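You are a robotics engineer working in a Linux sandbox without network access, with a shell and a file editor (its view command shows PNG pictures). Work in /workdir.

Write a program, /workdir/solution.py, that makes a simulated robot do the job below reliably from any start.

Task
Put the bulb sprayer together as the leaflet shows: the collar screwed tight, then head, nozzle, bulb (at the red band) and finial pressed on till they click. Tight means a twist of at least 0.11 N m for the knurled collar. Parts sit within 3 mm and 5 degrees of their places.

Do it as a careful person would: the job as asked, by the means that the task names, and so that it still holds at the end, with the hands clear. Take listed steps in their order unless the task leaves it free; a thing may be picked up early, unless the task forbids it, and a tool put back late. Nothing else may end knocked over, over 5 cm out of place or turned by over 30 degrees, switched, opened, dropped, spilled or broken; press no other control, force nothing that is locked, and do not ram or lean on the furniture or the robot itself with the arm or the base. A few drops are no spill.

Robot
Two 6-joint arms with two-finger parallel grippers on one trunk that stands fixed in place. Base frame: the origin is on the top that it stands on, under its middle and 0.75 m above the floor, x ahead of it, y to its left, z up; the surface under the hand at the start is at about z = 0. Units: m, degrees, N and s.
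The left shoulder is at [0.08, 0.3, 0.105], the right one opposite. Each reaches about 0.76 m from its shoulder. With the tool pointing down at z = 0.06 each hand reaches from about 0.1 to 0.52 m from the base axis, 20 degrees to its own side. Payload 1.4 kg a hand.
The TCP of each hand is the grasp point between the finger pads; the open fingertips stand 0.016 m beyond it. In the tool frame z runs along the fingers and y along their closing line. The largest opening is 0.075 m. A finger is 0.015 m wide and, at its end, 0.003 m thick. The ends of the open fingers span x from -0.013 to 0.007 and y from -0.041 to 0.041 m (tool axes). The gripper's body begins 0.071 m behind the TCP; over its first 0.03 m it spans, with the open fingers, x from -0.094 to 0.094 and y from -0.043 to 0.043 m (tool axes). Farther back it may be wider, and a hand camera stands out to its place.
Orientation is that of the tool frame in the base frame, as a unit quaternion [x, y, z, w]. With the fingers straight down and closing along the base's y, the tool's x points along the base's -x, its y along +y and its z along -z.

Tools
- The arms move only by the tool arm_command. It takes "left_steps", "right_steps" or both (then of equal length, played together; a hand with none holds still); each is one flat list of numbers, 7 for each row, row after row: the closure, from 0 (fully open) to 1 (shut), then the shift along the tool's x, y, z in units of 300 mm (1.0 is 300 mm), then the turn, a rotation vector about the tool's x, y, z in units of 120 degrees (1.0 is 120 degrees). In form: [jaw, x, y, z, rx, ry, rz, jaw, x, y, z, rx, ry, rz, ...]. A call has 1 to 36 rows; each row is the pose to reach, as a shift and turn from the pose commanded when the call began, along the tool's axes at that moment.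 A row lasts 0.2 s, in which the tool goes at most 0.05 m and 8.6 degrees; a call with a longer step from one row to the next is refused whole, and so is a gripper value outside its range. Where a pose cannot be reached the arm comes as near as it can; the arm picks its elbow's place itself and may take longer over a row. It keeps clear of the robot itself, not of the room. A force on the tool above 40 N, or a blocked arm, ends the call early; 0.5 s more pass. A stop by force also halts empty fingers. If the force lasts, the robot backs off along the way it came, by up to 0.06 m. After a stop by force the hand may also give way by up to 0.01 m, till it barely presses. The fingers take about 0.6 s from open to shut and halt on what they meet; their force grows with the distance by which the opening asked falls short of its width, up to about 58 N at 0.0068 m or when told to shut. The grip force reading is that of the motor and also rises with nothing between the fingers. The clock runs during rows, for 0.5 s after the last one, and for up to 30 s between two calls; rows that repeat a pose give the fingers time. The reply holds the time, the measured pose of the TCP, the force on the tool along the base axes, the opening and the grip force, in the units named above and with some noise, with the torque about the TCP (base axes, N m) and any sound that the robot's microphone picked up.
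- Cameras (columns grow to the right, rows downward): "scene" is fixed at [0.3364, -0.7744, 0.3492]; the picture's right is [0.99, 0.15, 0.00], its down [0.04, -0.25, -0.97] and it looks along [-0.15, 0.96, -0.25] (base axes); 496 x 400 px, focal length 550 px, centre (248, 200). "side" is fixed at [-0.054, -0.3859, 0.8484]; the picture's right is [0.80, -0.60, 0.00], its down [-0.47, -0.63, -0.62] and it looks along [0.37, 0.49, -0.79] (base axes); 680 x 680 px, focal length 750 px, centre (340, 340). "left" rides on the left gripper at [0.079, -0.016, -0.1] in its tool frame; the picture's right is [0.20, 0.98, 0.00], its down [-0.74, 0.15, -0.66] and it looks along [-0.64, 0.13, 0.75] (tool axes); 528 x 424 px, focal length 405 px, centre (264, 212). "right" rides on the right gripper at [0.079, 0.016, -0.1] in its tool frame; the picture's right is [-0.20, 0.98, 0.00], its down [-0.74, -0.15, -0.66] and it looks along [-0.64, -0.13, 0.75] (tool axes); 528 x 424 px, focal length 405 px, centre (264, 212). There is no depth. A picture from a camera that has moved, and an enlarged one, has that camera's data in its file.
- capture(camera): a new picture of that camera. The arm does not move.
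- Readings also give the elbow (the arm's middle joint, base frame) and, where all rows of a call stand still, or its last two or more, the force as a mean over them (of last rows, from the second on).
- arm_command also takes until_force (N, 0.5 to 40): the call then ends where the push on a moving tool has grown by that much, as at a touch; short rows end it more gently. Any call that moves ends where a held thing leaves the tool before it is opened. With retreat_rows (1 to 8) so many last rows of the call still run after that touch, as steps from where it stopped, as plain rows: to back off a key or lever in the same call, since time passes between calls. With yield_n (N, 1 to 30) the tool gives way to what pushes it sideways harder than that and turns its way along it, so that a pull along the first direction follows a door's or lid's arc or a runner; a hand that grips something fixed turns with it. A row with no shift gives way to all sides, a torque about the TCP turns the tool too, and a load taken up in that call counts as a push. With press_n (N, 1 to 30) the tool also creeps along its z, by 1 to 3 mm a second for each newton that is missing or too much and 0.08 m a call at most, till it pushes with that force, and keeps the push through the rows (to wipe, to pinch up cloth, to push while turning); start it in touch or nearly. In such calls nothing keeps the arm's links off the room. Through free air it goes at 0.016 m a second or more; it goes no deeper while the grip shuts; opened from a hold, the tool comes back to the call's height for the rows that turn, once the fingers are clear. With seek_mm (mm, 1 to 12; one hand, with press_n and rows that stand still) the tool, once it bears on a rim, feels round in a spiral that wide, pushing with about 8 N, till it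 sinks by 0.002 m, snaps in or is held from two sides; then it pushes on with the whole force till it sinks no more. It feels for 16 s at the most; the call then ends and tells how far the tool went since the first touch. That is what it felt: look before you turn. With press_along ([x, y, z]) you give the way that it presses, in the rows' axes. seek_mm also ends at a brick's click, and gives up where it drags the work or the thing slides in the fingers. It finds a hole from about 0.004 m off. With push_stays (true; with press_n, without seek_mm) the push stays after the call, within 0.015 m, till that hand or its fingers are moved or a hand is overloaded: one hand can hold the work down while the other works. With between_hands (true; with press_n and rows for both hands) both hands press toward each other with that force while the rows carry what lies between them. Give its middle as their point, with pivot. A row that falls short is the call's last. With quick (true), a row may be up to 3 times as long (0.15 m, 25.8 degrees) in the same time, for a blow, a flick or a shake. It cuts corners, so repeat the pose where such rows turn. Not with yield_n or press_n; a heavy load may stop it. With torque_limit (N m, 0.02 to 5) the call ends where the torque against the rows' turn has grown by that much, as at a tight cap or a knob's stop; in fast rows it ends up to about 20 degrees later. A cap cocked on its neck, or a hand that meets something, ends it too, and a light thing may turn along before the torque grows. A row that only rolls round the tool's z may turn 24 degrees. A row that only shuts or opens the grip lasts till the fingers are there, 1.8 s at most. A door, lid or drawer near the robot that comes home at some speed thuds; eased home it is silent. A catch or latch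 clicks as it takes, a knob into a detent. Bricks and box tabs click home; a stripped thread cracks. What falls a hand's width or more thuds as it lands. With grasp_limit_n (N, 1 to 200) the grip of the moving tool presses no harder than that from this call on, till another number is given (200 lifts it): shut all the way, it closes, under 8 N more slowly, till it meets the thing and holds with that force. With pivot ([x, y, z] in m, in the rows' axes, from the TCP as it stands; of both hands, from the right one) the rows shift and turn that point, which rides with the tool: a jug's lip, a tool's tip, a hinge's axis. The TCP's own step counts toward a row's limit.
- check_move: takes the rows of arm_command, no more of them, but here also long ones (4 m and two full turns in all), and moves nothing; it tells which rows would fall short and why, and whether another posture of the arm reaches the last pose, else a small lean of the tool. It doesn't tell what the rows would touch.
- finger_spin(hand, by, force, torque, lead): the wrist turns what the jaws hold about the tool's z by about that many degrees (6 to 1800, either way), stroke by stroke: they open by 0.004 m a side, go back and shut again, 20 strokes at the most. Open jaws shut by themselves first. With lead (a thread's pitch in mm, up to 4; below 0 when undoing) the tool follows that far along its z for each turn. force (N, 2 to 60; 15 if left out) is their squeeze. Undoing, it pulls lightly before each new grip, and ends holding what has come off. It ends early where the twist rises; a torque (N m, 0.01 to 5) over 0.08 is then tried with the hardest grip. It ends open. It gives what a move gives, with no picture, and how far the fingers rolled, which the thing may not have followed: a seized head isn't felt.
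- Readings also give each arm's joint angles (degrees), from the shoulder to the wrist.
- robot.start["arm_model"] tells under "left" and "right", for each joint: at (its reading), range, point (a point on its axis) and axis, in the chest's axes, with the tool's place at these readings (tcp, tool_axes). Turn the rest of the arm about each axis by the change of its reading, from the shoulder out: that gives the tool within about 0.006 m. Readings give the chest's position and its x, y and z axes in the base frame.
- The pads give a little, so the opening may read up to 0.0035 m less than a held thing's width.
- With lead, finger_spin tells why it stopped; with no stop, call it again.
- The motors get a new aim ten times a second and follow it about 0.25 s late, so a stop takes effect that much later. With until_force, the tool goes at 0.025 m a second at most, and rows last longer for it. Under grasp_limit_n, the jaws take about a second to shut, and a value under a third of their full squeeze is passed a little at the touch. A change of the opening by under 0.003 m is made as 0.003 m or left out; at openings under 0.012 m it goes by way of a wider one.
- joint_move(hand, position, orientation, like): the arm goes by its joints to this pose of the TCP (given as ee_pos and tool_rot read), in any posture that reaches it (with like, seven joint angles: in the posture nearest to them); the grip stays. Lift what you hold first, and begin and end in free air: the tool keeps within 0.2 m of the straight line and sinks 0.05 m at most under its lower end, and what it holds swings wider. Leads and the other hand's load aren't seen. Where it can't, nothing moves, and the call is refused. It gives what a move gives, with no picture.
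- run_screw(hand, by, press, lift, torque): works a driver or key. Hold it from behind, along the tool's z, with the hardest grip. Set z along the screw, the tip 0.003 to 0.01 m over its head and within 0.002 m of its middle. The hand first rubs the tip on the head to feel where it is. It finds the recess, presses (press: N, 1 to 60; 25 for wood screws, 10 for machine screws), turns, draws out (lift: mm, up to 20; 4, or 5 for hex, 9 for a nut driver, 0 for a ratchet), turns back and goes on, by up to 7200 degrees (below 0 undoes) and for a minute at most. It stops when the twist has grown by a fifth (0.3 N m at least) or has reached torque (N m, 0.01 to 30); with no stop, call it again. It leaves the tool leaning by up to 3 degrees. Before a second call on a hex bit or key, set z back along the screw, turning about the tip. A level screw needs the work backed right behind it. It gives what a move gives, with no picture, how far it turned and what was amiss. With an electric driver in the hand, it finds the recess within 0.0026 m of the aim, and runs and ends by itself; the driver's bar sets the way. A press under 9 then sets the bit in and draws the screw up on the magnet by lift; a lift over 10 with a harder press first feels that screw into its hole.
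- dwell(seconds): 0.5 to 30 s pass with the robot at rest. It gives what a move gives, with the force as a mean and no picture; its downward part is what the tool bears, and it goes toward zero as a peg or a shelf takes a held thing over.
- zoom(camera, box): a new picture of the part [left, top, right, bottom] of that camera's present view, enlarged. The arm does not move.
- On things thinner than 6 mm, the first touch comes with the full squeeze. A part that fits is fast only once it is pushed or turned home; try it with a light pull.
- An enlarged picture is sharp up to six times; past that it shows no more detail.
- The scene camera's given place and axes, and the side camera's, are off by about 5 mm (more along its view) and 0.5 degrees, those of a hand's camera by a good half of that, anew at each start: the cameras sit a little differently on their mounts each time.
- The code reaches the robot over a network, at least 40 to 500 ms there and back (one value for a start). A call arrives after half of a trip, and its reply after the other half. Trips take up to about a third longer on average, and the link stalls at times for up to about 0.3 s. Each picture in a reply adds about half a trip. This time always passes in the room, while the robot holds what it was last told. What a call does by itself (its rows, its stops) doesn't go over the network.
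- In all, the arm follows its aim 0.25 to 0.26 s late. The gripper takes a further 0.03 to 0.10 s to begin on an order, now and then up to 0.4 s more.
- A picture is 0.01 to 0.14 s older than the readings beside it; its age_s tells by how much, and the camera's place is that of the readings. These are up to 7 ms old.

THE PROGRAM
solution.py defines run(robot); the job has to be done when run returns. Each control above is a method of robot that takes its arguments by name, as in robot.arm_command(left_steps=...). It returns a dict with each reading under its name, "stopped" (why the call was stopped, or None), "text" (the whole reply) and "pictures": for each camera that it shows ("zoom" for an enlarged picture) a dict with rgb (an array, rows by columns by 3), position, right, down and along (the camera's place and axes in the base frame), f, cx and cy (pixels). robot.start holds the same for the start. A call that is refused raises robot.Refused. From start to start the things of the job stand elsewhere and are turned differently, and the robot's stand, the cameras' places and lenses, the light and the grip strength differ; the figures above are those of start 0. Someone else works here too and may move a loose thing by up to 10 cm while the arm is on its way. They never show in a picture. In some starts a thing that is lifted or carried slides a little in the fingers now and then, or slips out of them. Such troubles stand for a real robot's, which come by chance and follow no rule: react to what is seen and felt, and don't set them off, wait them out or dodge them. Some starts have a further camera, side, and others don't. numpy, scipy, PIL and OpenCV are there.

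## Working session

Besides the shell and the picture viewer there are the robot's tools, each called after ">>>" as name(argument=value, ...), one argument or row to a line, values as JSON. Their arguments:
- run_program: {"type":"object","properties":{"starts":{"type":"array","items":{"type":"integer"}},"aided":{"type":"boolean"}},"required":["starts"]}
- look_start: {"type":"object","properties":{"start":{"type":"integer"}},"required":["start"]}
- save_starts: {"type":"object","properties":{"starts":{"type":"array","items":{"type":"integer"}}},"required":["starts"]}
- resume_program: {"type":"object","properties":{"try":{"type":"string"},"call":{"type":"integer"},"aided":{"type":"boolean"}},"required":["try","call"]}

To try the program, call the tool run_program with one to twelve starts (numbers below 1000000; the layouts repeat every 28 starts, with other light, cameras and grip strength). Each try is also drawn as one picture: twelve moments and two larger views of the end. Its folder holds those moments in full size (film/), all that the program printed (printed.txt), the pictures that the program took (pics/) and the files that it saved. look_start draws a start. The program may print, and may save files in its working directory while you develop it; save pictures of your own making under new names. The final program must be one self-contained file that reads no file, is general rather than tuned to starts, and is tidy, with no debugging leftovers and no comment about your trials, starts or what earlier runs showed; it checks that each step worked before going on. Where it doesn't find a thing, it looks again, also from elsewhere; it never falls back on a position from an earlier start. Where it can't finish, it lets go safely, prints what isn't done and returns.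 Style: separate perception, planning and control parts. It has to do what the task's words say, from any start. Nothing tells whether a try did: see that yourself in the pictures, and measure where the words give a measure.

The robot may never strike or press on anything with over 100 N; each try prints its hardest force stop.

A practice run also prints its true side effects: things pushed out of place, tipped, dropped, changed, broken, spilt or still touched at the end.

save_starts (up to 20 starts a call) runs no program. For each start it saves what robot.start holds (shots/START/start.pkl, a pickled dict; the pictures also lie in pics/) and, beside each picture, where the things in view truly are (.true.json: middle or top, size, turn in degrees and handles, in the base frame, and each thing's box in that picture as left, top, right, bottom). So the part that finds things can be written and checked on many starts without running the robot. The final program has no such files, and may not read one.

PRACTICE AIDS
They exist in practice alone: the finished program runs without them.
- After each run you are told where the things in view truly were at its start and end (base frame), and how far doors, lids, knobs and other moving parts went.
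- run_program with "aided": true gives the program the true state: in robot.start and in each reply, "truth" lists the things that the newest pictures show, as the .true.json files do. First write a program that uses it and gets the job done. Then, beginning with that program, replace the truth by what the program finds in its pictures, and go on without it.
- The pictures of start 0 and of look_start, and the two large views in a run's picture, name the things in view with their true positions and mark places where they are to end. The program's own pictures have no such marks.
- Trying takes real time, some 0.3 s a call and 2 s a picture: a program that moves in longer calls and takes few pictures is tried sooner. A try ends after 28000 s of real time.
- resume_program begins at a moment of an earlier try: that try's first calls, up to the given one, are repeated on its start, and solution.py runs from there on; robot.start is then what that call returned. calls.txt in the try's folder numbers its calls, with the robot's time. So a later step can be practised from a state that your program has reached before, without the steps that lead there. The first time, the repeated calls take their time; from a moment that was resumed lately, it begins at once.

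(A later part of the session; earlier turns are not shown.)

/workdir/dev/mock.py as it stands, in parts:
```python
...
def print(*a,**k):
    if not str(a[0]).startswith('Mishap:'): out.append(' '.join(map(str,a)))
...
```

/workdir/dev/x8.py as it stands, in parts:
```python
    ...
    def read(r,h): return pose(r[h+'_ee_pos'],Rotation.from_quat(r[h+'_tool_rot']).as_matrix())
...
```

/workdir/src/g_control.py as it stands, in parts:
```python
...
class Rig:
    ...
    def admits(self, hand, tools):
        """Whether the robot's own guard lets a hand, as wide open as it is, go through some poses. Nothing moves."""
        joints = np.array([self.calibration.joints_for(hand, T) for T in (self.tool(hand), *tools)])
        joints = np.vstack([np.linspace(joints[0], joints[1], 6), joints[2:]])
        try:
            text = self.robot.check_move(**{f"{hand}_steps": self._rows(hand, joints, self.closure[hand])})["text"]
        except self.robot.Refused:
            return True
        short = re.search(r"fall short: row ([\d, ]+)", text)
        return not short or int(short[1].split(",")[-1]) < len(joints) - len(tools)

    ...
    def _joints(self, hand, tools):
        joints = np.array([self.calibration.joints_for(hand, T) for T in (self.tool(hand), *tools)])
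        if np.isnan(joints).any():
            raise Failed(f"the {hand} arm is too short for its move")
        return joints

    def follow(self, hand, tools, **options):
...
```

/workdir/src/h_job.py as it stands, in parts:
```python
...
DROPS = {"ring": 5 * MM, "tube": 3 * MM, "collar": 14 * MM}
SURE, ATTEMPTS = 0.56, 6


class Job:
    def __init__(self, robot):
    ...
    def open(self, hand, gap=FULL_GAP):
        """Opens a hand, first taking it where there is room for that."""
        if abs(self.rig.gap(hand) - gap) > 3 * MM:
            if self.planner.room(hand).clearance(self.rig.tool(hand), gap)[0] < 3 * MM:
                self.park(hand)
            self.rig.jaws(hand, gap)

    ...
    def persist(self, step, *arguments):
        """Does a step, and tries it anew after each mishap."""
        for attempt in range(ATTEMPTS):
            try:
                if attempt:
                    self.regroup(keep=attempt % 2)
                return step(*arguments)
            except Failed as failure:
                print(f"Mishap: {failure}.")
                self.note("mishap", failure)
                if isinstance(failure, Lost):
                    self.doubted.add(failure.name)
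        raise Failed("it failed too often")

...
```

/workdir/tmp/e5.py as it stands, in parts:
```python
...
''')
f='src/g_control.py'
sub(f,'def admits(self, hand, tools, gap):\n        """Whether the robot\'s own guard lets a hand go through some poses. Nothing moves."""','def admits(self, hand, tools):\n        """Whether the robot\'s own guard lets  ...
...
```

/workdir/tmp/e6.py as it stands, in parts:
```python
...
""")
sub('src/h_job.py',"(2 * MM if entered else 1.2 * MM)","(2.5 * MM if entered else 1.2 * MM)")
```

```bash
cd /workdir; sed -n 330,575p src/f_plan.py
```

```text
        for distances, elevations in (((0.2, 0.34), (45, 90)), ((0.24, 0.45), (25, 90))):
            tools = self._lookouts(hand, targets, distances, elevations)
            tools = tools[self._alone(hand, floor=floor).clearance(tools, FULL_GAP) > 0.025][:120] if len(tools) else tools
            if len(tools) >= 8 * count:
                break
        if len(tools) < count:
            return []
        cameras = tools @ self.calibration.mount[hand]
        worth = np.array([self.shown(hand, tool, points) for tool in tools]) * ramp(cdist(cameras[:, :3, 3], points), 0.55, 0.3)
        chosen = []
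        for _ in range(count):
            best = np.argmax(worth @ wanted)
            chosen.append(tools[best])
            wanted *= 1 - 0.7 * worth[best]
            worth[best] = 0
        ordered = [self.scene.hands[hand][0]]
        while chosen:
            ordered.append(chosen.pop(np.argmin([np.abs(solve_joints(hand, T) - solve_joints(hand, ordered[-1])).max() for T in chosen])))
        return ordered[1:]

    def viewpoints(self, hand, point, rate, others, count):
        """Tool poses, clear of the poses that the other hand will take, from which a hand's camera has a
        point in its picture. They are the best by `rate` (of the view's direction) and by nearness."""
        tools = self._lookouts(hand, np.tile(point, (6000, 1)), (0.15, 0.36), (10, 55))
        tools = tools[solve_joints(hand, tools)[:, 0] < 68]
        rays = point - (tools @ self.calibration.mount[hand])[:, :3, 3]
        swing = np.abs(solve_joints(hand, tools) - solve_joints(hand, self.scene.hands[hand][0])).max(1)
        tools = tools[np.argsort(-rate(unit(rays)) * (1 - 0.6 * norm(rays) - swing / 1500))]
        rooms, found = [Room(self.scene, hand, other) for other in others], []
        for first in range(0, len(tools), 150):
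            some = tools[first:first + 150]
            for room in rooms:
                some = some[room.clearance(some, FULL_GAP) > 0.022] if len(some) else some
            found += list(some)
            if len(found) >= count:
                break
        return found[:count]

    def watching(self, hand, name):
        """A seating for a held part, and poses from which the other hand's camera best helps to line it up."""
        seat, gap, options, tried = self.scene.seat(name), self.scene.hands[hand][1] + 2 * JAW_ROOM, [], []
        for seated, cost in zip(*self.seatings(hand, name)):
            if len(options) == 3 or options and cost > min(option[0] for option in options):
                break
            if any(angle_between(seated[:3, 1], T[:3, 1]) < 35 for T in tried):
                continue
            tried.append(seated)
            near, hover = (shifted(seated, seat[:3, 2] * (TRAVEL[name] + way)) for way in (2 * MM, HOVER))
            ahead = self.imagining(hand, near)
            ahead.scene.put(OTHER[hand], self.parking(OTHER[hand]), FULL_GAP)
            bodies, own = ahead.scene.mating(hand, name), ahead.eye(hand, near, slack=FIRM)
            ray = unit(bodies[0].centre - own.pose[:3, 3])
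            tools = self.viewpoints(OTHER[hand], bodies[0].centre, lambda rays: ramp(norm(np.cross(rays, ray)), -0.1, 0.6),
                                    [(hover, gap), (seated, gap)], 40)
            doubts = np.array([doubt([own, ahead.eye(OTHER[hand], tool, berth=3 * MM)], bodies, seat[:3, 2]) for tool in tools])
            if tools:
                options.append((cost + doubts.min() / (0.1 * MM), seated, [tools[k] for k in np.argsort(doubts)[:12]]))
        if not options:
            raise Failed(f"the {OTHER[hand]} hand has no view of the {name}'s seat")
        return min(options, key=lambda option: option[0])[1:]

    def imagining(self, hand, tool):
        """A planner for the scene with a hand, and what it holds, at another pose."""
        other, scene = copy.copy(self), copy.copy(self.scene)
        other.scene, scene.hands, scene.poses = scene, dict(scene.hands), dict(scene.poses)
        scene.put(hand, tool, scene.hands[hand][1])
        return other

    # ---- grasps

    def grasps(self, name):
        key = name, len(self.scene.members(name))
        if key not in self._grasps:
            self._grasps[key] = Grasps(GRIPS[name], self.scene.members(name))
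        return self._grasps[key]

    def costs(self, room, tools, widths, way, use=True, shut=True):
        """What it costs a hand to come to each tool pose from `way` off it, or to leave it so; infinite where it can't."""
        costs = np.full(len(tools), np.inf)
        rows = np.flatnonzero(np.broadcast_to(use, len(tools)))
        stops = np.array([shifted(tools, way * share)[rows] for share in (0, 0.5, 1)])
        margins = self.margin(room.hand, stops.reshape(-1, 4, 4)).reshape(3, -1).min(0) if len(rows) else np.zeros(0)
        for width in np.unique(widths):
            pick = (margins > 3) & (np.broadcast_to(widths, len(tools))[rows] == width)
            clear = np.full(len(rows), room.NEAR)
            for stop, least in zip(stops, (0, 1 * MM, 3 * MM)):
                if pick.any():
                    clear[pick] = np.minimum(clear[pick], room.clearance(stop[pick], width + 2 * JAW_ROOM) - least)
                    pick &= clear > 0
            if shut and pick.any():
                pick[pick] = room.clearance(stops[0][pick], width) > 0.2 * MM
            costs[rows[pick]] = 2 * ramp(clear[pick], 2.5 * MM, 0) + ramp(clear[pick], 15 * MM, 0) + 2 * ramp(margins[pick], 15, 3) ** 2
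        return costs

    def _at_rest(self, hand, name, T, use=True):
        """Cost of each way to take a resting part, or to lay it down so."""
        grasps = self.grasps(name)
        tools = T @ grasps.tools
        level, steep = np.abs(tools[:, 2, 1]), -tools[:, 2, 2]
        in_stand = name == "tube" and T[2, 2] > 0.9
        way = T[:3, 2] * (TRAVEL[name] + HOVER) if in_stand else Z * STANDOFF
        use = use & (level < max(0.3, 0.14 + level[steep > 0.6].min(initial=1))) & (steep > 0.55)
        return self.costs(self._alone(hand, skip=[name]), tools, grasps.width, way, use) + 4 * level + 1 - steep

    def _on_seat(self, hand, name):
        """Cost of putting a part on with each way to hold it."""
        grasps, seat = self.grasps(name), self.scene.seat(name)
        room, way = Room(self.scene, hand, skip=[name]), seat[:3, 2] * (TRAVEL[name] + HOVER)
        yaws = range(0, 180, 15) if name == "head" else [0]
        return grasps.by_kind(np.min([self.costs(room, seat @ pose(0 * Z, turn(Z, yaw)) @ grasps.tools, grasps.width, way, grasps.final) for yaw in yaws], axis=0))

    def seatings(self, hand, name):
        """The tool poses in which a hand can have the part that it holds on its seat, and their costs."""
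        seat, in_hand = self.scene.seat(name), self.scene.held[hand][1]
        tools = seat @ pose(0 * Z, turn(Z, np.arange(0, 360, 10 if name in BRACES else 5))) @ inverse(in_hand)
        costs = self.costs(Room(self.scene, hand), tools, self.scene.hands[hand][1], seat[:3, 2] * (TRAVEL[name] + HOVER))
        costs += np.nan_to_num(np.abs(solve_joints(hand, tools)[:, 5])) / 200
        if name == "head":
            costs += 0.8 * (turn_to_front(tools @ in_hand) ** 2 > FRONT_TOLERANCE ** 2)
        if np.isinf(costs.min()):
            raise Failed(f"the {name} can't be put on as it is held")
        order = np.argsort(costs)[:np.isfinite(costs).sum()]
        return tools[order], costs[order]

    def bracing(self, hand, name):
        """A seating for a part that goes in from the side, and a grasp for the other hand that takes the push and sees the seat."""
        other, (frame, grip), scene = OTHER[hand], BRACES[name], self.scene
        if ("brace", name) not in self._grasps:
            self._grasps["brace", name] = Grasps([grip], [(shape, inverse(frame) @ T) for shape, T in scene.members("flacon")[-2:]])
        grasps, way = self._grasps["brace", name], scene.seat(name)[:3, 2]
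        tools = scene.poses["flacon"] @ frame @ grasps.tools
        alone = self.costs(Room(scene, other, skip=[name]), tools, grasps.width, -tools[:, :3, 2] * STANDOFF, tools[:, 2, 2] < -0.2, False) + grasps.cost
        rows, gap, pairs = np.argsort(alone)[:min(np.isfinite(alone).sum(), 500)], scene.hands[hand][1] + 2 * JAW_ROOM, []
        for seated, cost in zip(*self.seatings(hand, name)):
            clear = np.min([Room(Scene(), other, (shifted(seated, way * short), gap)).clearance(tools[rows], grip.width)
                            for short in (-3 * MM, TRAVEL[name] + HOVER)], axis=0) if len(rows) else np.zeros(0)
            total = cost + alone[rows] + 4 * ramp(clear, 15 * MM, 0) + 2 * (np.abs(tools[rows, :3, 2] @ way)) ** 2
            pairs += [(total[k], seated, rows[k]) for k in np.argsort(total)[:30:4] if clear[k] > 3 * MM]
        best = (np.inf, None, None)
        for total, seated, k in sorted(pairs, key=lambda pair: pair[0])[:30]:
            ahead = self.imagining(hand, shifted(seated, way * (TRAVEL[name] + 2 * MM)))
            ahead.scene.put(other, tools[k], grip.width)
            eyes = [ahead.eye(hand, ahead.scene.hands[hand][0], slack=FIRM), ahead.eye(other, tools[k])]
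            best = min(best, (total + doubt(eyes, ahead.scene.mating(hand, name), way) / (0.1 * MM), seated, k), key=lambda option: option[0])
        if best[1] is None:
            raise Failed(f"no way to hold the sprayer against the {name}")
        return best[1], Pick(other, frame @ grasps.tools[best[2]], grip.width, from_above=False)

    def stroke(self, hand, height, width, yaws):
        """The longest run of upright tool poses about the flacon's axis, through some of these yaws, that a hand can follow."""
        T = self.scene.poses["flacon"]
        tools = pose(apply(T, Z * height), turn(Z, yaws) @ DOWN)
        fine = (self.margin(hand, tools) > 6) & (Room(self.scene, hand, skip=["flacon"]).clearance(tools, width + 2 * JAW_ROOM) > 5 * MM)
        fine[1:] &= np.abs(np.diff(solve_joints(hand, tools)[:, 5])) < 30
        runs = [list(run) for good, run in itertools.groupby(range(len(tools)), lambda k: fine[k]) if good]
        return tools[max(runs, key=len, default=[])]

    def swivel(self, hand, goal):
        """Poses that turn an upright hand on the spot to a goal, the way round that its wrist can go."""
        start = self.scene.hands[hand][0]
        swing = solve_joints(hand, goal) - solve_joints(hand, start)
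        yaw = SIDE[hand] * (swing[5] - swing[0])
        steps = np.linspace(yaw, 0, 2 + int(abs(yaw) / 7.5))
        return pose(goal[:3, 3], turn(Z, -steps) @ goal[:3, :3])

    def free_spots(self, name, wish, count, needed):
        """Places on the mat for a part, near a wished-for one and clear of other things by about `needed`."""
        grid = np.stack(np.meshgrid(np.arange(-0.08, 0.041, 0.01), np.arange(-0.22, 0.221, 0.01), [0]), -1).reshape(-1, 3)
        spots = apply(self.scene.board, grid)
        things = np.vstack([apply(T, shape.hull) for shape, T in self.scene.solids([name])] + [apply(self.scene.board, p) for p in FIXTURES])
        free = (cdist(spots[:, :2], things[:, :2]) - 0.3 * things[:, 2]).min(1) - SHAPES[name].radius * 0.7
        cost, found = norm(spots[:, :2] - wish[:2]) + 2 * np.maximum(needed - free, 0) + (free < 0), []
        for _ in range(count):
            found.append(spots[np.argmin(cost)])
            cost += norm(spots - found[-1]) < 0.06
        return found

    def move(self, name, goals, hands=HANDS):
        """The best grasp with which one hand can shift a part to one of the goals."""
        grasps, best = self.grasps(name), (np.inf, None)
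        for hand in hands:
            takes = self._at_rest(hand, name, self.scene.poses[name]) + grasps.cost
            for extra, goal in goals:
                costs = takes + extra + self._at_rest(hand, name, goal, np.isfinite(takes))
                k = np.argmin(costs)
                if costs[k] < best[0]:
                    best = costs[k], Pick(hand, grasps.tools[k], grasps.width[k], goal)
        if best[1] is None:
            raise Failed(f"no way to move the {name}")
        return best[1]

    def laying(self, hand):
        """A pose in which a hand can let go of what it holds: on the mat, or as little above it as the fingers allow."""
        (name, in_hand), gap = self.scene.held[hand], self.scene.hands[hand][1]
        tilt, spins = REST_TILTS[name][0], (0, 180) if name == "head" else range(0, 360, 20)
        spots = self.free_spots(name, np.array([0.24, 0.1 * SIDE[hand]]), 2, 0.03)
        ways = [(tilt, yaw, spin) for yaw in (range(0, 360, 20) if tilt else [0]) for spin in spins]
        ways += [(other, yaw, spin) for other in REST_TILTS[name][1:] for yaw in range(0, 360, 40) for spin in spins]
        poses = np.array([resting(name, spot, *way) for spot in spots for way in ways])
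        tools = poses @ inverse(in_hand)
        lowest = (tools[:, 2, :3] @ gripper_points(round(gap + 2 * JAW_ROOM, 3), 0.04).T).min(1) + tools[:, 2, 3]
        lifts = np.maximum(BOARD_TOP + 0.3 * MM - lowest, 0)
        costs = self.costs(self._alone(hand), shifted(tools, np.outer(lifts, Z)), gap, Z * STANDOFF, (tools[:, 2, 2] < -0.1) & (lifts < 0.015))
        if np.isinf(costs.min()):
            raise Failed(f"no place to lay the {name} down")
        unusual = np.array([way[0] != tilt for way in ways] * len(spots))
        best = np.argmin(costs + 4 * np.abs(tools[:, 2, 1]) + tools[:, 2, 2] + unusual + lifts / (3 * MM))
        return shifted(poses[best], Z * lifts[best])

    def picks(self, name):
        """Grasps with which to take a part, the best first and each unlike those before it. A grasp either puts the part on too,
        or is the first of a few that lay it down anew. Where there is no room to take it square on, it is taken askew."""
        grasps, rests = self.grasps(name), []
        ahead = {hand: self._on_seat(hand, name) + grasps.cost for hand in HANDS}
        lays, regrasps = dict.fromkeys(HANDS, np.full(len(grasps.kind), -1)), 0
        for skew in (0, 20, -20, 35, -35, 50, -50):
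            takes = {hand: self._at_rest(hand, name, self.scene.skewed(name, skew)) for hand in HANDS}
            while min(costs.min() for costs in takes.values()) < np.inf:
                hand = min(HANDS, key=lambda h: (takes[h] + ahead[h]).min())
                k = np.argmin(takes[hand] + ahead[hand])
                cost = takes[hand][k] + ahead[hand][k]
                if regrasps < 3 and cost > REGRASP_COST * (regrasps + 2):
                    rests, regrasps = rests or self._rests(name), regrasps + 1
                    onward = np.array([min((costs[h] + ahead[h]).min() for h in HANDS) for _, costs in rests]) + REGRASP_COST
                    for h in HANDS:
                        table = np.array([grasps.by_kind(costs[h]) for _, costs in rests]) + onward[:, None] + grasps.cost
                        lays[h], ahead[h] = np.where(table.min(0) < ahead[h], table.argmin(0), lays[h]), np.minimum(table.min(0), ahead[h])
                    continue
                if cost == np.inf:
                    break
                pick = Pick(hand, grasps.tools[k], grasps.width[k], skew=skew)
                if lays[hand][k] >= 0:
                    rest, costs = rests[lays[hand][k]]
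                    laid = np.argmin(np.where(grasps.kind == grasps.kind[k], costs[hand], np.inf))
                    pick.lay = rest @ grasps.tools[laid] @ inverse(pick.grasp)
                yield pick
                takes[hand][norm(grasps.tools[:, :3, :3].reshape(-1, 9) - pick.grasp[:3, :3].ravel()) < 0.15] = np.inf

    def _rests(self, name):
        """Poses in which a part could be laid on the mat, each with the cost of the ways to hold it there."""
        spots = [spot for side in (1, -1) for spot in self.free_spots(name, np.array([0.24, 0.1 * side]), 1, 0.03)]
        tilt = REST_TILTS[name][0]
        poses = [resting(name, spot, tilt, yaw) for spot in spots for yaw in (range(0, 360, 30) if tilt else [0])]
        if name in ("ring", "collar"):
            poses += [resting(name, spot, 90, yaw) for spot in spots for yaw in range(0, 360, 45)]
        return [(T, {hand: self._at_rest(hand, name, T) for hand in HANDS}) for T in poses]
```

```bash
cd /workdir; cat tmp/ed.py; python3 - <<'E'
import re
def sub(p,a,b):
    s=open(p).read(); assert s.count(a)==1,(p,a,s.count(a)); open(p,'w').write(s.replace(a,b))
sub('src/g_control.py','''        joints = np.vstack([np.linspace(joints[0], joints[1], 6), joints[2:]])
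        try:''','''        if np.isnan(joints).any():
            return False
        joints = np.vstack([np.linspace(joints[0], joints[1], 6), joints[2:]])
        try:''')
sub('src/h_job.py','''            except Failed as failure:
                print(f"Mishap: {failure}.")''','''            except MISHAPS as failure:
                print(f"Mishap: {failure}.")''')
sub('src/h_job.py','''            except Failed as failure:
                print(f"Mishap while''','''            except MISHAPS as failure:
                print(f"Mishap while''')
sub('src/h_job.py','''SURE, ATTEMPTS = 0.56, 6
''','''SURE, ATTEMPTS = 0.56, 6
# A plan or a fit that has no solution counts as a mishap too.
MISHAPS = Failed, ValueError, LookupError, np.linalg.LinAlgError
''')
E
dev/mk.sh dev/dbg.py dev/x9.py dev/full.py; sed -n 1,189p src/d_calib.py
```

```text
def sub(f,a,b,n=1):
    f='/workdir/'+f; s=open(f).read(); assert a in s,(f,a); open(f,'w').write(s.replace(a,b) if n==0 else s.replace(a,b,n))
def between(f,a,b,new):
    f='/workdir/'+f; s=open(f).read(); i=s.index(a); j=s.index(b,i) if b else len(s); open(f,'w').write(s[:i]+new+s[j:])
2447 solution.py
@dataclass
class ArmState:
    """What an arm read: joint angles, the way each joint last turned (-1 to 1) and the fingers' gap;
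    and the torque that a push puts on each joint."""
    hand: str
    q: np.ndarray
    way: np.ndarray
    gap: float
    load: np.ndarray = 0.0


def mat_edges(view):
    """Straight borders between the blue mat and its wooden rim, as pairs of pixels with the mat on their left."""
    image = view.channels(1.0)
    warmth = np.ascontiguousarray(image[..., 1] + image[..., 2])
    slope = np.dstack([cv2.Sobel(warmth, cv2.CV_32F, *order, scale=0.125) for order in ((1, 0), (0, 1))])
    size = norm(slope)
    pixels = np.argwhere(size > 0.06)[:, ::-1].astype(float)[:30000]
    if len(pixels) < 40:
        return []
    ways = unit(sample(slope, pixels[:, None])[:, 0])
    a, b, c = sample(size, pixels[:, None] + ways[:, None] * np.array([-1, 0, 1])[:, None]).T
    mat, rim = sample(image, pixels[:, None] + ways[:, None] * np.array([-4, 2.5])[:, None]).transpose(1, 0, 2)
    good = (b >= a) & (b > c) & (mat[:, 1] + mat[:, 2] < 0.03) & (rim[:, 1] + rim[:, 2] > 0.25)
    good &= (np.abs(mat[:, 0] - rim[:, 0]) < 0.45) & (mat[:, 0] > 4.3) & view.shows(pixels, 5)
    pixels = (pixels + ways * (0.5 * (a - c) / np.minimum(a - 2 * b + c, -1e-9))[:, None])[good]
    ways, lines, rng = ways[good], [], np.random.default_rng(0)
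    while len(pixels) > 40 and len(lines) < 4:
        first, second = rng.integers(len(pixels), size=(2, 200))
        normals = unit((pixels[second] - pixels[first])[:, ::-1] * [1, -1])
        normals *= np.sign((normals * ways[first]).sum(1))[:, None]
        on = (np.abs(normals @ pixels.T - (normals * pixels[first]).sum(1)[:, None]) < 1) & (normals @ ways.T > 0.9)
        best = np.argmax(on.sum(1))
        if on[best].sum() < 40:
            break
        middle = pixels[on[best]].mean(0)
        along = np.linalg.svd(pixels[on[best]] - middle, full_matrices=False)[2][0]
        along *= np.sign(along @ (normals[best][::-1] * [1, -1]))
        lines.append(middle + np.outer(np.percentile((pixels[on[best]] - middle) @ along, [8, 92]), along))
        keep = (np.abs((pixels - middle) @ (along[::-1] * [1, -1])) > 4)
        pixels, ways = pixels[keep], ways[keep]
    return lines


def gauss_newton(residuals, start, sigma, mean, rounds):
    """Robust least squares with a prior of the given mean and spread on each unknown."""
    x = np.array(start, float)
    for k in range(rounds):
        r = residuals(x)
        J = np.column_stack([(residuals(x + 1e-3 * d) - r) / 1e-3 for d in np.diag(sigma)])
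        step, width = np.zeros(len(x)), 2 + 20 * 0.25 ** k
        for _ in range(6):
            trust = 1 / (1 + ((r + J @ step) / width) ** 2)
            step = -np.linalg.solve(J.T @ (J * trust[:, None]) + np.eye(len(x)), J.T @ (trust * r) + (x - mean) / sigma)
        x += step * sigma
    return x


class Calibration:
    """Turns the arms' readings into true poses. It learns each arm's errors and the board's place
    from the mat's borders, and how each camera sits from the fingers that it sees."""

    # Joint offsets, sag for each N m, play, shift and tilt of the arm's base, and shift and turn of the camera.
    MEAN = np.r_[np.radians([0] * 6 + [0, 0.055, 0.11, 0.33, 0.43, 0.15] + [0.06, 0.33, 0.14, 0.1, 0.2, 0.08]),
                 0, 0, -1.2 * MM, np.radians([0, -1]), -0.85 * MM, 0, 0.15 * MM, np.radians([0, -0.22, -0.05])]
    SIGMA = np.r_[np.radians([1.3] * 6 + [1e-3, 0.03, 0.06, 0.15, 0.35, 0.4] + [0.05, 0.15, 0.02, 0.1, 0.1, 0.08]),
                  [2.5 * MM] * 3, np.radians([0.3, 0.4]), [0.25 * MM] * 3, np.radians([0.15] * 3)]

    def __init__(self):
        self.terms = {hand: self.MEAN.copy() for hand in HANDS}
        self.mount = {hand: camera_mount(hand) for hand in HANDS}
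        self.board = None
        self.sights = []

    @staticmethod
    def _levers(state):
        """Tool pose as read, and the twist of the tool for each of the joint terms. A link lies on the side of
        its play to which its weight pulls it; with little weight on it, it trails the way that it last turned."""
        J, frames = jacobian(state.hand, state.q)
        load = gravity_torques(J, frames) + [0, 0.3, 0, 0, 0, 0] + state.load
        side = np.tanh((load - state.way * [1, 0.1, 0.1, 0.01, 0.03, 0.01]) / [0.3, 0.15, 0.1, 0.06, 0.12, 0.03])
        tilts = np.hstack([np.cross([X, Y], frames[-1][:3, 3] - BASE[state.hand]), [X, Y]]).T
        return frames[-1], np.hstack([J, J * load, J * side, np.eye(6, 3), tilts])

    def _mount(self, hand, terms):
        return twisted(self.mount[hand], terms[-6:], 0 * Z)

    def tool(self, state):
        read, levers = self._levers(state)
        return twisted(read, levers @ self.terms[state.hand][:-6], read[:3, 3])

    def camera(self, state):
        return self.tool(state) @ self._mount(state.hand, self.terms[state.hand])

    def joints_for(self, hand, T):
        """The joint readings at which the tool truly has pose T."""
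        read = T
        for _ in range(3):
            q = solve_joints(hand, read)
            if np.isnan(q).any():
                return q
            read = T @ inverse(self.tool(ArmState(hand, q, np.zeros(6), 0))) @ read
        return solve_joints(hand, read)

    def rough_joints(self, hand, T):
        """The same for many poses, to a fraction of a degree."""
        terms = self.terms[hand]
        base = twisted(np.eye(4), np.r_[terms[18:23], 0], BASE[hand])
        return solve_joints(hand, inverse(base) @ T) - np.degrees(terms[:6] + terms[6:12] * [0, 5, 3, 0.3, 0, 0] + terms[12:18] * [0, 1, 1, 0, 0, 0])

    def learn_mount(self, views):
        """Fits a camera's place on its hand to the outline of the fingers, the dark that all the views share."""
        hand, gap = views[0].state.hand, views[0].state.gap
        grey = cv2.GaussianBlur(np.mean([view.rgb.mean(2) for view in views], axis=0).astype(np.float32), (0, 0), 0.8)
        shares = np.concatenate([k + (np.arange(n) + 0.5) / n for k, n in enumerate((12, 16, 1, 1, 6, 8, 10))])
        points = np.column_stack([np.interp(shares, np.arange(len(FINGER_OUTLINE)), c) for c in FINGER_OUTLINE.T]) + Y * gap / 2
        tangents = np.diff(FINGER_OUTLINE, axis=0)[shares.astype(int)]
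        points, tangents = (np.vstack([a, a * [1, -1, 1]]) for a in (points, tangents))
        outward = np.repeat([1, -1], len(shares))[:, None]
        lens = copy.copy(views[0])

        def pixels_at(twist, where=points):
            lens.pose = twisted(camera_mount(hand), twist, camera_mount(hand)[:3, 3])
            return lens.project(where)

        twist, sigma = np.zeros(6), np.r_[[2 * MM] * 3, np.radians([0.15] * 3)]
        for reach in (24, 8, 3):
            pixels = pixels_at(twist)
            normals = unit(pixels_at(twist, points + 0.01 * tangents) - pixels)[:, ::-1] * [-1, 1] * outward
            offsets = np.arange(-reach, reach + 0.1, 0.25)
            rise = np.diff(sample(grey, pixels[:, None] + offsets[:, None] * normals[:, None]), axis=1)
            rise = cv2.GaussianBlur(rise, (9, 1), 1.5)
            edge = pixels + (offsets[np.argmax(rise, axis=1)] + 0.125)[:, None] * normals
            use = lens.shows(pixels, reach) & (rise.max(1) > 2)
            twist = gauss_newton(lambda t: ((pixels_at(t) - edge) * normals).sum(1)[use] / 0.6, twist, sigma, 0, 3)
        self.mount[hand] = twisted(camera_mount(hand), twist, camera_mount(hand)[:3, 3])

    def add(self, view):
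        lines = mat_edges(view)
        if lines:
            flat = (np.array(lines) - view.middle) / view.f
            self.sights.append((view.state.hand, *self._levers(view.state), np.concatenate([flat, np.ones_like(flat[..., :1])], -1), view.f))

    def _cameras(self, terms):
        mounts = {hand: self._mount(hand, terms[hand]) for hand in HANDS}
        twists = np.array([levers @ terms[hand][:-6] for hand, _, levers, _, _ in self.sights])
        read = np.array([sight[1] for sight in self.sights])
        tools = pose(read[:, :3, 3] + twists[:, :3], Rotation.from_rotvec(twists[:, 3:]).as_matrix() @ read[:, :3, :3])
        return tools @ np.array([mounts[sight[0]] for sight in self.sights])

    def solve(self, rounds=4):
        """Fits all terms and the board's place to the borders seen so far. Returns whether the board is known."""
        if not self.sights:
            return False
        owner = np.concatenate([[k] * len(sight[3]) for k, sight in enumerate(self.sights)])
        rays, focal = np.vstack([sight[3] for sight in self.sights]), np.array([sight[4] for sight in self.sights])[owner]
        cameras = self._cameras(self.terms)[owner]
        ways = rays @ cameras[:, :3, :3].transpose(0, 2, 1)
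        ends = (cameras[:, None, :3, 3] + ways * (BOARD_TOP - cameras[:, None, 2:3, 3]) / np.minimum(ways[..., 2:], -1e-3))[..., :2]
        heading = np.degrees(np.arctan2(*(ends[:, 1] - ends[:, 0]).T[::-1])) - 90
        yaw = np.median((heading + 45) % 90 - 45) if self.board is None else self.board[2]
        border = np.rint((heading - yaw) / 90).astype(int) % 4
        outward = turn(Z, yaw + 90.0 * np.arange(4))[:, :2, 0]
        middle_at = (ends.mean(1) * outward[border]).sum(1) - MAT_HALF[border % 2]
        if self.board is None:
            if len(set(border % 2)) < 2:
                return False
            signed = middle_at * np.where(border < 2, 1, -1)
            self.board = np.r_[np.array([np.median(signed[border % 2 == k]) for k in (0, 1)]) @ outward[:2], yaw]
        use = (np.abs(middle_at - outward[border] @ self.board[:2]) < 0.04) & (np.abs((heading - yaw + 45) % 90 - 45) < 12)
        corners = np.array([[1, -1], [1, 1], [-1, 1], [-1, -1], [1, -1]]) * MAT_HALF

        def residuals(x):
            seen_from = self._cameras(dict(zip(HANDS, x[3:].reshape(2, -1))))[owner]
            world = apply(pose([x[0], x[1], BOARD_TOP], turn(Z, x[2])), np.column_stack([corners, np.zeros(5)]))
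            planes = np.cross(world[border] - seen_from[:, :3, 3], world[border + 1] - seen_from[:, :3, 3])
            planes = np.einsum("ni,nij->nj", planes, seen_from[:, :3, :3])
            return (np.einsum("nki,ni->nk", rays, planes) * (focal / norm(planes[:, :2]))[:, None])[use].ravel() / 0.7

        x = gauss_newton(residuals, np.r_[self.board, self.terms["left"], self.terms["right"]], np.r_[0.1, 0.1, 20, self.SIGMA, self.SIGMA],
                         np.r_[self.board, self.MEAN, self.MEAN], rounds)
        self.board, self.terms = x[:3], dict(zip(HANDS, x[3:].reshape(2, -1)))
        self.misfit = np.median(np.abs(residuals(x))) * 0.7
        return True

    def board_pose(self):
        return pose([*self.board[:2], BOARD_TOP], turn(Z, self.board[2]))
```

>>> run_program(
  starts=[106,110,111,97,102,91,96,104],
)

```text
start 106: the program ran to its end; ended at 735 s after 421 calls; force stops 0; side effects: none; picture: runs/039_start106/film.png
truly, at the start (base frame, m): cut glass flacon middle [0.223, -0.014, 0.048], turned -170.0 degrees; fluted neck ring middle [0.009, 0.091, 0.005], turned 111.0 degrees; dip tube middle [0.308, 0.22, 0.052], turned -90.0 degrees; knurled collar middle [0.318, 0.13, 0.017], turned -90.0 degrees; spray head middle [0.144, -0.133, 0.014], turned -82.0 degrees; spray nozzle middle [0.218, -0.211, 0.023], turned 167.0 degrees; netted bulb middle [0.328, -0.184, 0.029], turned 92.0 degrees; enamel finial middle [0.275, 0.248, 0.017], turned 64.0 degrees; sprayer leaflet middle [0.514, -0.094, 0.133], turned -85.0 degrees; sprayer kit board middle [0.263, 0.0, 0.036], turned -90.0 degrees
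truly, at the end (base frame, m): cut glass flacon middle [0.247, 0.028, 0.048], turned -165.0 degrees; fluted neck ring middle [0.247, 0.028, 0.07], turned -3.0 degrees; dip tube middle [0.246, 0.028, 0.067], turned -141.0 degrees; knurled collar middle [0.247, 0.028, 0.084], turned 90.0 degrees; spray head middle [0.247, 0.028, 0.111], turned -145.0 degrees; spray nozzle middle [0.27, 0.044, 0.115], turned -55.0 degrees; netted bulb middle [0.203, -0.002, 0.115], turned 125.0 degrees; enamel finial middle [0.246, 0.029, 0.138], turned 135.0 degrees; sprayer leaflet middle [0.514, -0.094, 0.133], turned -85.0 degrees; sprayer kit board middle [0.263, 0.0, 0.036], turned -90.0 degrees
The sprayer is together.

start 110: the program ran to its end; ended at 779 s after 452 calls; force stops 0; side effects: none; picture: runs/039_start110/film.png
truly, at the start (base frame, m): cut glass flacon middle [0.25, 0.07, 0.048], turned -14.0 degrees; fluted neck ring middle [0.145, 0.11, 0.012], turned 0.0 degrees; dip tube middle [0.308, 0.22, 0.052], turned -89.0 degrees; knurled collar middle [0.324, 0.147, 0.017], turned 136.0 degrees; spray head middle [0.129, -0.106, 0.008], turned -156.0 degrees; spray nozzle middle [0.224, -0.213, 0.023], turned 167.0 degrees; netted bulb middle [0.334, -0.183, 0.029], turned 93.0 degrees; enamel finial middle [0.27, 0.242, 0.017], turned -109.0 degrees; sprayer leaflet middle [0.534, 0.086, 0.133], turned -97.0 degrees; sprayer kit board middle [0.266, -0.001, 0.036], turned -89.0 degrees
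truly, at the end (base frame, m): cut glass flacon middle [0.236, 0.024, 0.048], turned -78.0 degrees; fluted neck ring middle [0.236, 0.024, 0.07], turned -150.0 degrees; dip tube middle [0.236, 0.024, 0.067], turned 78.0 degrees; knurled collar middle [0.236, 0.024, 0.084], turned 7.0 degrees; spray head middle [0.236, 0.024, 0.111], turned -165.0 degrees; spray nozzle middle [0.263, 0.031, 0.115], turned -74.0 degrees; netted bulb middle [0.185, 0.01, 0.115], turned 105.0 degrees; enamel finial middle [0.236, 0.024, 0.137], turned 151.0 degrees; sprayer leaflet middle [0.534, 0.086, 0.133], turned -97.0 degrees; sprayer kit board middle [0.266, -0.001, 0.036], turned -89.0 degrees
Mishap: the flacon is not where it was.
The sprayer is together.

start 111: the program ran to its end; ended at 650 s after 382 calls; force stops 0; side effects: none; picture: runs/039_start111/film.png
truly, at the start (base frame, m): cut glass flacon middle [0.298, 0.1, 0.048], turned -54.0 degrees; fluted neck ring middle [0.192, -0.089, 0.012], turned -27.0 degrees; dip tube middle [0.358, 0.27, 0.052], turned -90.0 degrees; knurled collar middle [0.365, 0.222, 0.017], turned 128.0 degrees; spray head middle [0.285, -0.06, 0.017], turned -19.0 degrees; spray nozzle middle [0.268, -0.161, 0.023], turned 166.0 degrees; netted bulb middle [0.378, -0.134, 0.029], turned 92.0 degrees; enamel finial middle [0.17, 0.283, 0.008], turned 144.0 degrees; sprayer kit board middle [0.313, 0.05, 0.036], turned -90.0 degrees; sprayer leaflet middle [0.572, 0.026, 0.133], turned -85.0 degrees
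truly, at the end (base frame, m): cut glass flacon middle [0.225, 0.016, 0.048], turned -48.0 degrees; fluted neck ring middle [0.225, 0.016, 0.07], turned -138.0 degrees; dip tube middle [0.224, 0.017, 0.067], turned -122.0 degrees; knurled collar middle [0.225, 0.016, 0.084], turned -77.0 degrees; spray head middle [0.225, 0.016, 0.111], turned -150.0 degrees; spray nozzle middle [0.249, 0.03, 0.115], turned -61.0 degrees; netted bulb middle [0.179, -0.01, 0.115], turned 120.0 degrees; enamel finial middle [0.224, 0.016, 0.137], turned 124.0 degrees; sprayer kit board middle [0.313, 0.05, 0.036], turned -90.0 degrees; sprayer leaflet middle [0.572, 0.026, 0.133], turned -85.0 degrees
Mishap: the finial has swung in the jaws.
The sprayer is together.

start 97: the program ran to its end; ended at 842 s after 568 calls; force stops 0; side effects: none; picture: runs/039_start97/film.png
truly, at the start (base frame, m): cut glass flacon middle [0.31, -0.021, 0.048], turned -70.0 degrees; fluted neck ring middle [0.174, 0.209, 0.014], turned -117.0 degrees; dip tube middle [0.308, 0.22, 0.052], turned -90.0 degrees; knurled collar middle [0.344, 0.162, 0.017], turned 51.0 degrees; spray head middle [0.128, -0.151, 0.008], turned 126.0 degrees; spray nozzle middle [0.218, -0.211, 0.023], turned 166.0 degrees; netted bulb middle [0.328, -0.184, 0.029], turned 92.0 degrees; enamel finial middle [0.177, 0.271, 0.017], turned 89.0 degrees; sprayer leaflet middle [0.534, -0.044, 0.133], turned -93.0 degrees; sprayer kit board middle [0.263, 0.0, 0.036], turned -90.0 degrees
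truly, at the end (base frame, m): cut glass flacon middle [0.24, 0.021, 0.048], turned -83.0 degrees; fluted neck ring middle [0.24, 0.021, 0.07], turned 13.0 degrees; dip tube middle [0.24, 0.021, 0.067], turned -131.0 degrees; knurled collar middle [0.24, 0.021, 0.084], turned -148.0 degrees; spray head middle [0.24, 0.021, 0.111], turned -148.0 degrees; spray nozzle middle [0.264, 0.036, 0.115], turned -57.0 degrees; netted bulb middle [0.195, -0.007, 0.115], turned 122.0 degrees; enamel finial middle [0.24, 0.021, 0.137], turned -37.0 degrees; sprayer leaflet middle [0.534, -0.044, 0.133], turned -93.0 degrees; sprayer kit board middle [0.263, 0.0, 0.036], turned -90.0 degrees
Mishap: the ring does not go on.
Mishap: the push was cut short: stopped in row 4 (right hand): the arm was blocked; the commanded pose is now the measured one.
The sprayer is together.

start 102: the program ran to its end; ended at 602 s after 362 calls; force stops 0; side effects: none; picture: runs/039_start102/film.png
truly, at the start (base frame, m): cut glass flacon middle [0.265, -0.063, 0.048], turned 107.0 degrees; fluted neck ring middle [0.257, 0.275, 0.011], turned -154.0 degrees; dip tube middle [0.288, 0.208, 0.052], turned -87.0 degrees; knurled collar middle [0.356, 0.121, 0.017], turned -17.0 degrees; spray head middle [0.188, -0.168, 0.017], turned -17.0 degrees; spray nozzle middle [0.223, -0.227, 0.023], turned 170.0 degrees; netted bulb middle [0.331, -0.193, 0.029], turned 95.0 degrees; enamel finial middle [0.246, 0.208, 0.017], turned 110.0 degrees; sprayer leaflet middle [0.528, 0.077, 0.133], turned -92.0 degrees; sprayer kit board middle [0.256, -0.014, 0.036], turned -87.0 degrees
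truly, at the end (base frame, m): cut glass flacon middle [0.229, 0.011, 0.048], turned 115.0 degrees; fluted neck ring middle [0.228, 0.01, 0.07], turned 133.0 degrees; dip tube middle [0.229, 0.01, 0.067], turned -117.0 degrees; knurled collar middle [0.229, 0.011, 0.084], turned 162.0 degrees; spray head middle [0.229, 0.011, 0.111], turned -148.0 degrees; spray nozzle middle [0.252, 0.025, 0.115], turned -58.0 degrees; netted bulb middle [0.184, -0.017, 0.115], turned 122.0 degrees; enamel finial middle [0.228, 0.01, 0.138], turned -70.0 degrees; sprayer leaflet middle [0.528, 0.077, 0.133], turned -92.0 degrees; sprayer kit board middle [0.256, -0.014, 0.036], turned -87.0 degrees
The sprayer is together.

start 91: the program ran to its end; ended at 709 s after 359 calls; force stops 0; side effects: none; picture: runs/039_start91/film.png
truly, at the start (base frame, m): cut glass flacon middle [0.351, -0.074, 0.048], turned 159.0 degrees; dip tube middle [0.362, 0.202, 0.052], turned -89.0 degrees; knurled collar middle [0.37, 0.142, 0.017], turned 41.0 degrees; spray head middle [0.246, -0.152, 0.017], turned -134.0 degrees; spray nozzle middle [0.277, -0.23, 0.023], turned 167.0 degrees; netted bulb middle [0.387, -0.202, 0.029], turned 93.0 degrees; enamel finial middle [0.258, 0.227, 0.017], turned -29.0 degrees; sprayer leaflet middle [0.575, -0.055, 0.133], turned -97.0 degrees; sprayer kit board middle [0.32, -0.019, 0.036], turned -89.0 degrees
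truly, at the end (base frame, m): cut glass flacon middle [0.234, 0.018, 0.048], turned 163.0 degrees; fluted neck ring middle [0.233, 0.018, 0.07], turned -154.0 degrees; dip tube middle [0.235, 0.018, 0.067], turned -115.0 degrees; knurled collar middle [0.234, 0.018, 0.084], turned 69.0 degrees; spray head middle [0.234, 0.018, 0.111], turned 178.0 degrees; spray nozzle middle [0.262, 0.017, 0.115], turned -92.0 degrees; netted bulb middle [0.181, 0.02, 0.115], turned 88.0 degrees; enamel finial middle [0.234, 0.018, 0.137], turned -72.0 degrees; sprayer kit board middle [0.32, -0.019, 0.036], turned -89.0 degrees; sprayer leaflet middle [0.575, -0.055, 0.133], turned -97.0 degrees
The sprayer is together.

start 96: the program ran to its end; ended at 576 s after 347 calls; force stops 0; side effects: none; picture: runs/039_start96/film.png
truly, at the start (base frame, m): cut glass flacon middle [0.209, 0.093, 0.048], turned 51.0 degrees; fluted neck ring middle [0.217, -0.102, 0.014], turned 107.0 degrees; dip tube middle [0.31, 0.227, 0.052], turned -90.0 degrees; knurled collar middle [0.321, 0.137, 0.017], turned -90.0 degrees; spray head middle [0.158, -0.11, 0.017], turned 128.0 degrees; spray nozzle middle [0.223, -0.204, 0.023], turned 167.0 degrees; netted bulb middle [0.333, -0.176, 0.029], turned 92.0 degrees; enamel finial middle [0.262, 0.166, 0.017], turned 162.0 degrees; sprayer leaflet middle [0.509, 0.038, 0.133], turned -88.0 degrees; sprayer kit board middle [0.267, 0.007, 0.036], turned -90.0 degrees
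truly, at the end (base frame, m): cut glass flacon middle [0.232, 0.012, 0.048], turned 53.0 degrees; fluted neck ring middle [0.233, 0.013, 0.07], turned 51.0 degrees; dip tube middle [0.232, 0.012, 0.067], turned -129.0 degrees; knurled collar middle [0.232, 0.012, 0.084], turned -15.0 degrees; spray head middle [0.232, 0.012, 0.111], turned -150.0 degrees; spray nozzle middle [0.256, 0.027, 0.115], turned -59.0 degrees; netted bulb middle [0.187, -0.014, 0.115], turned 120.0 degrees; enamel finial middle [0.232, 0.012, 0.137], turned -39.0 degrees; sprayer leaflet middle [0.509, 0.038, 0.133], turned -88.0 degrees; sprayer kit board middle [0.267, 0.007, 0.036], turned -90.0 degrees
The sprayer is together.

start 104: the program ran to its end; ended at 733 s after 425 calls; force stops 0; side effects: none; picture: runs/039_start104/film.png
truly, at the start (base frame, m): cut glass flacon middle [0.305, 0.042, 0.048], turned -168.0 degrees; fluted neck ring middle [0.255, 0.236, 0.014], turned -29.0 degrees; dip tube middle [0.303, 0.228, 0.052], turned -89.0 degrees; knurled collar middle [0.352, 0.164, 0.017], turned 75.0 degrees; spray head middle [0.163, -0.108, 0.017], turned -176.0 degrees; spray nozzle middle [0.22, -0.204, 0.023], turned 167.0 degrees; netted bulb middle [0.33, -0.175, 0.029], turned 93.0 degrees; enamel finial middle [0.182, 0.269, 0.017], turned 76.0 degrees; sprayer leaflet middle [0.521, -0.033, 0.133], turned -83.0 degrees; sprayer kit board middle [0.262, 0.008, 0.036], turned -89.0 degrees
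truly, at the end (base frame, m): cut glass flacon middle [0.234, 0.008, 0.048], turned 25.0 degrees; fluted neck ring middle [0.234, 0.008, 0.07], turned 97.0 degrees; dip tube middle [0.235, 0.008, 0.067], turned 71.0 degrees; knurled collar middle [0.234, 0.008, 0.084], turned -125.0 degrees; spray head middle [0.234, 0.008, 0.111], turned -166.0 degrees; spray nozzle middle [0.262, 0.015, 0.115], turned -76.0 degrees; netted bulb middle [0.183, -0.005, 0.115], turned 104.0 degrees; enamel finial middle [0.234, 0.008, 0.137], turned -43.0 degrees; sprayer kit board middle [0.262, 0.008, 0.036], turned -89.0 degrees; sprayer leaflet middle [0.521, -0.033, 0.133], turned -83.0 degrees
Mishap: the ring is not where it was.
The sprayer is together.
```

```bash
cd /workdir; grep -E "^(MISHAP|Traceback|.*Error)|leant|pop|turned|thud" runs/039_*/log.txt | grep -v "mishap" | cut -c1-330
```

```text
runs/039_start102/log.txt:  turned 217.72417566076717 0
runs/039_start102/log.txt:  turned 435.60543969314966 0
runs/039_start102/log.txt:  turned 653.4807287918068 0
runs/039_start102/log.txt:  turned 689.8177331005967 1
runs/039_start102/log.txt:  turned 692.7176022625481 2
runs/039_start102/log.txt:   #172 check right hand would fall short: row 6, 7 (row 6: the arm would meet the robot's body; short by 0.006 m and 0.0 degrees; no clear posture reaches the last pose from here; it does with the tool turned by [-14.0, 5.0, -1.0] degrees about the base axes)
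runs/039_start104/log.txt:MISHAP #51 the ring is not where it was | recheck:1982 < take:2012 < take:2421 < fetch:2060
runs/039_start104/log.txt:  turned 218.00321412257458 0
runs/039_start104/log.txt:  turned 435.74838056263934 0
runs/039_start104/log.txt:  turned 632.4366836773166 1
runs/039_start104/log.txt:  turned 684.319701114122 1
runs/039_start104/log.txt:  turned 722.2297355049316 2
runs/039_start104/log.txt:   #369 check left hand would fall short: row 4, 5, 6, 7 (row 4: the arm would meet the robot's body; short by 0.015 m and 4.0 degrees; no clear posture reaches the last pose from here; it does with the tool turned by [-11.0, 10.0, -2.0] degrees about the base axes)
runs/039_start104/log.txt:   #371 check left hand would fall short: row 4, 5, 6, 7 (row 4: the arm would meet the robot's body; short by 0.029 m and 10.0 degrees; no clear posture reaches the last pose from here; it does with the tool turned by [-7.0, 13.0, 0.0] degrees about the base axes)
runs/039_start104/log.txt:   #372 check left hand would fall short: row 4, 5, 6, 7 (row 4: the arm would meet the robot's body; short by 0.012 m and 4.0 degrees; no clear posture reaches the last pose from here; it does with the tool turned by [-7.0, 13.0, 2.0] degrees about the base axes)
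runs/039_start104/log.txt:   #373 check left hand would fall short: row 4, 5, 6, 7 (row 4: the arm would meet the robot's body; short by 0.044 m and 15.0 degrees; no clear posture reaches the last pose from here; it does with the tool turned by [-7.0, 13.0, -3.0] degrees about the base axes)
runs/039_start106/log.txt:  turned 218.72257136804018 0
runs/039_start106/log.txt:  turned 437.2093054780117 0
runs/039_start106/log.txt:  turned 655.6032504500731 0
runs/039_start106/log.txt:  turned 695.2112286733578 1
runs/039_start106/log.txt:  turned 699.9934179751227 2
runs/039_start110/log.txt:MISHAP #70 the flacon is not where it was | measure:1995 < put_on:2146 < fit:2179 < persist:2273
runs/039_start110/log.txt:  turned 218.00152568399062 0
runs/039_start110/log.txt:  turned 435.9764975415193 0
runs/039_start110/log.txt:  turned 653.7925562890903 0
runs/039_start110/log.txt:  turned 739.3808898927562 1
runs/039_start110/log.txt:  turned 740.9815340518619 2
runs/039_start111/log.txt:  turned 217.9338923476967 0
runs/039_start111/log.txt:  turned 435.5998298374788 0
runs/039_start111/log.txt:  turned 653.7050430449344 0
runs/039_start111/log.txt:  turned 687.0332405754332 1
runs/039_start111/log.txt:  turned 694.4190741683559 2
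runs/039_start111/log.txt:MISHAP #356 the finial has swung in the jaws | line_up:2118 < put_on:2148 < fit:2179 < persist:2273
runs/039_start91/log.txt:  turned 218.32254997183887 0
runs/039_start91/log.txt:  turned 435.9191392542848 0
runs/039_start91/log.txt:  turned 654.184818016812 0
runs/039_start91/log.txt:  turned 688.9976859153618 1
runs/039_start91/log.txt:  turned 700.488136822454 2
runs/039_start96/log.txt:  turned 218.4300194478718 0
runs/039_start96/log.txt:  turned 435.7313906080405 0
runs/039_start96/log.txt:  turned 653.5133351148597 0
runs/039_start96/log.txt:  turned 691.271479249904 1
runs/039_start96/log.txt:  turned 695.2742488703116 2
runs/039_start97/log.txt:MISHAP #114 the ring does not go on | put_on:2169 < fit:2179 < persist:2273
runs/039_start97/log.txt:  turned 217.6081971732567 0
runs/039_start97/log.txt:  turned 435.1386245696018 0
runs/039_start97/log.txt:  turned 637.8521716896968 1
runs/039_start97/log.txt:  turned 689.4942290380467 1
runs/039_start97/log.txt:  turned 709.3311020292878 2
runs/039_start97/log.txt:   #419 check left hand would fall short: row 7 (row 7: the arm would meet the robot's body; short by 0.015 m and 0.0 degrees; no clear posture reaches the last pose from here; it does with the tool turned by [-12.0, 9.0, 2.0] degrees about the base axes)
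runs/039_start97/log.txt:MISHAP #527 the push was cut short: stopped in row 4 (right hand): the arm was blocked; the commanded pose is now the measured one | push:1794 < press_home:2132 < put_on:2159 < fit:2179
```

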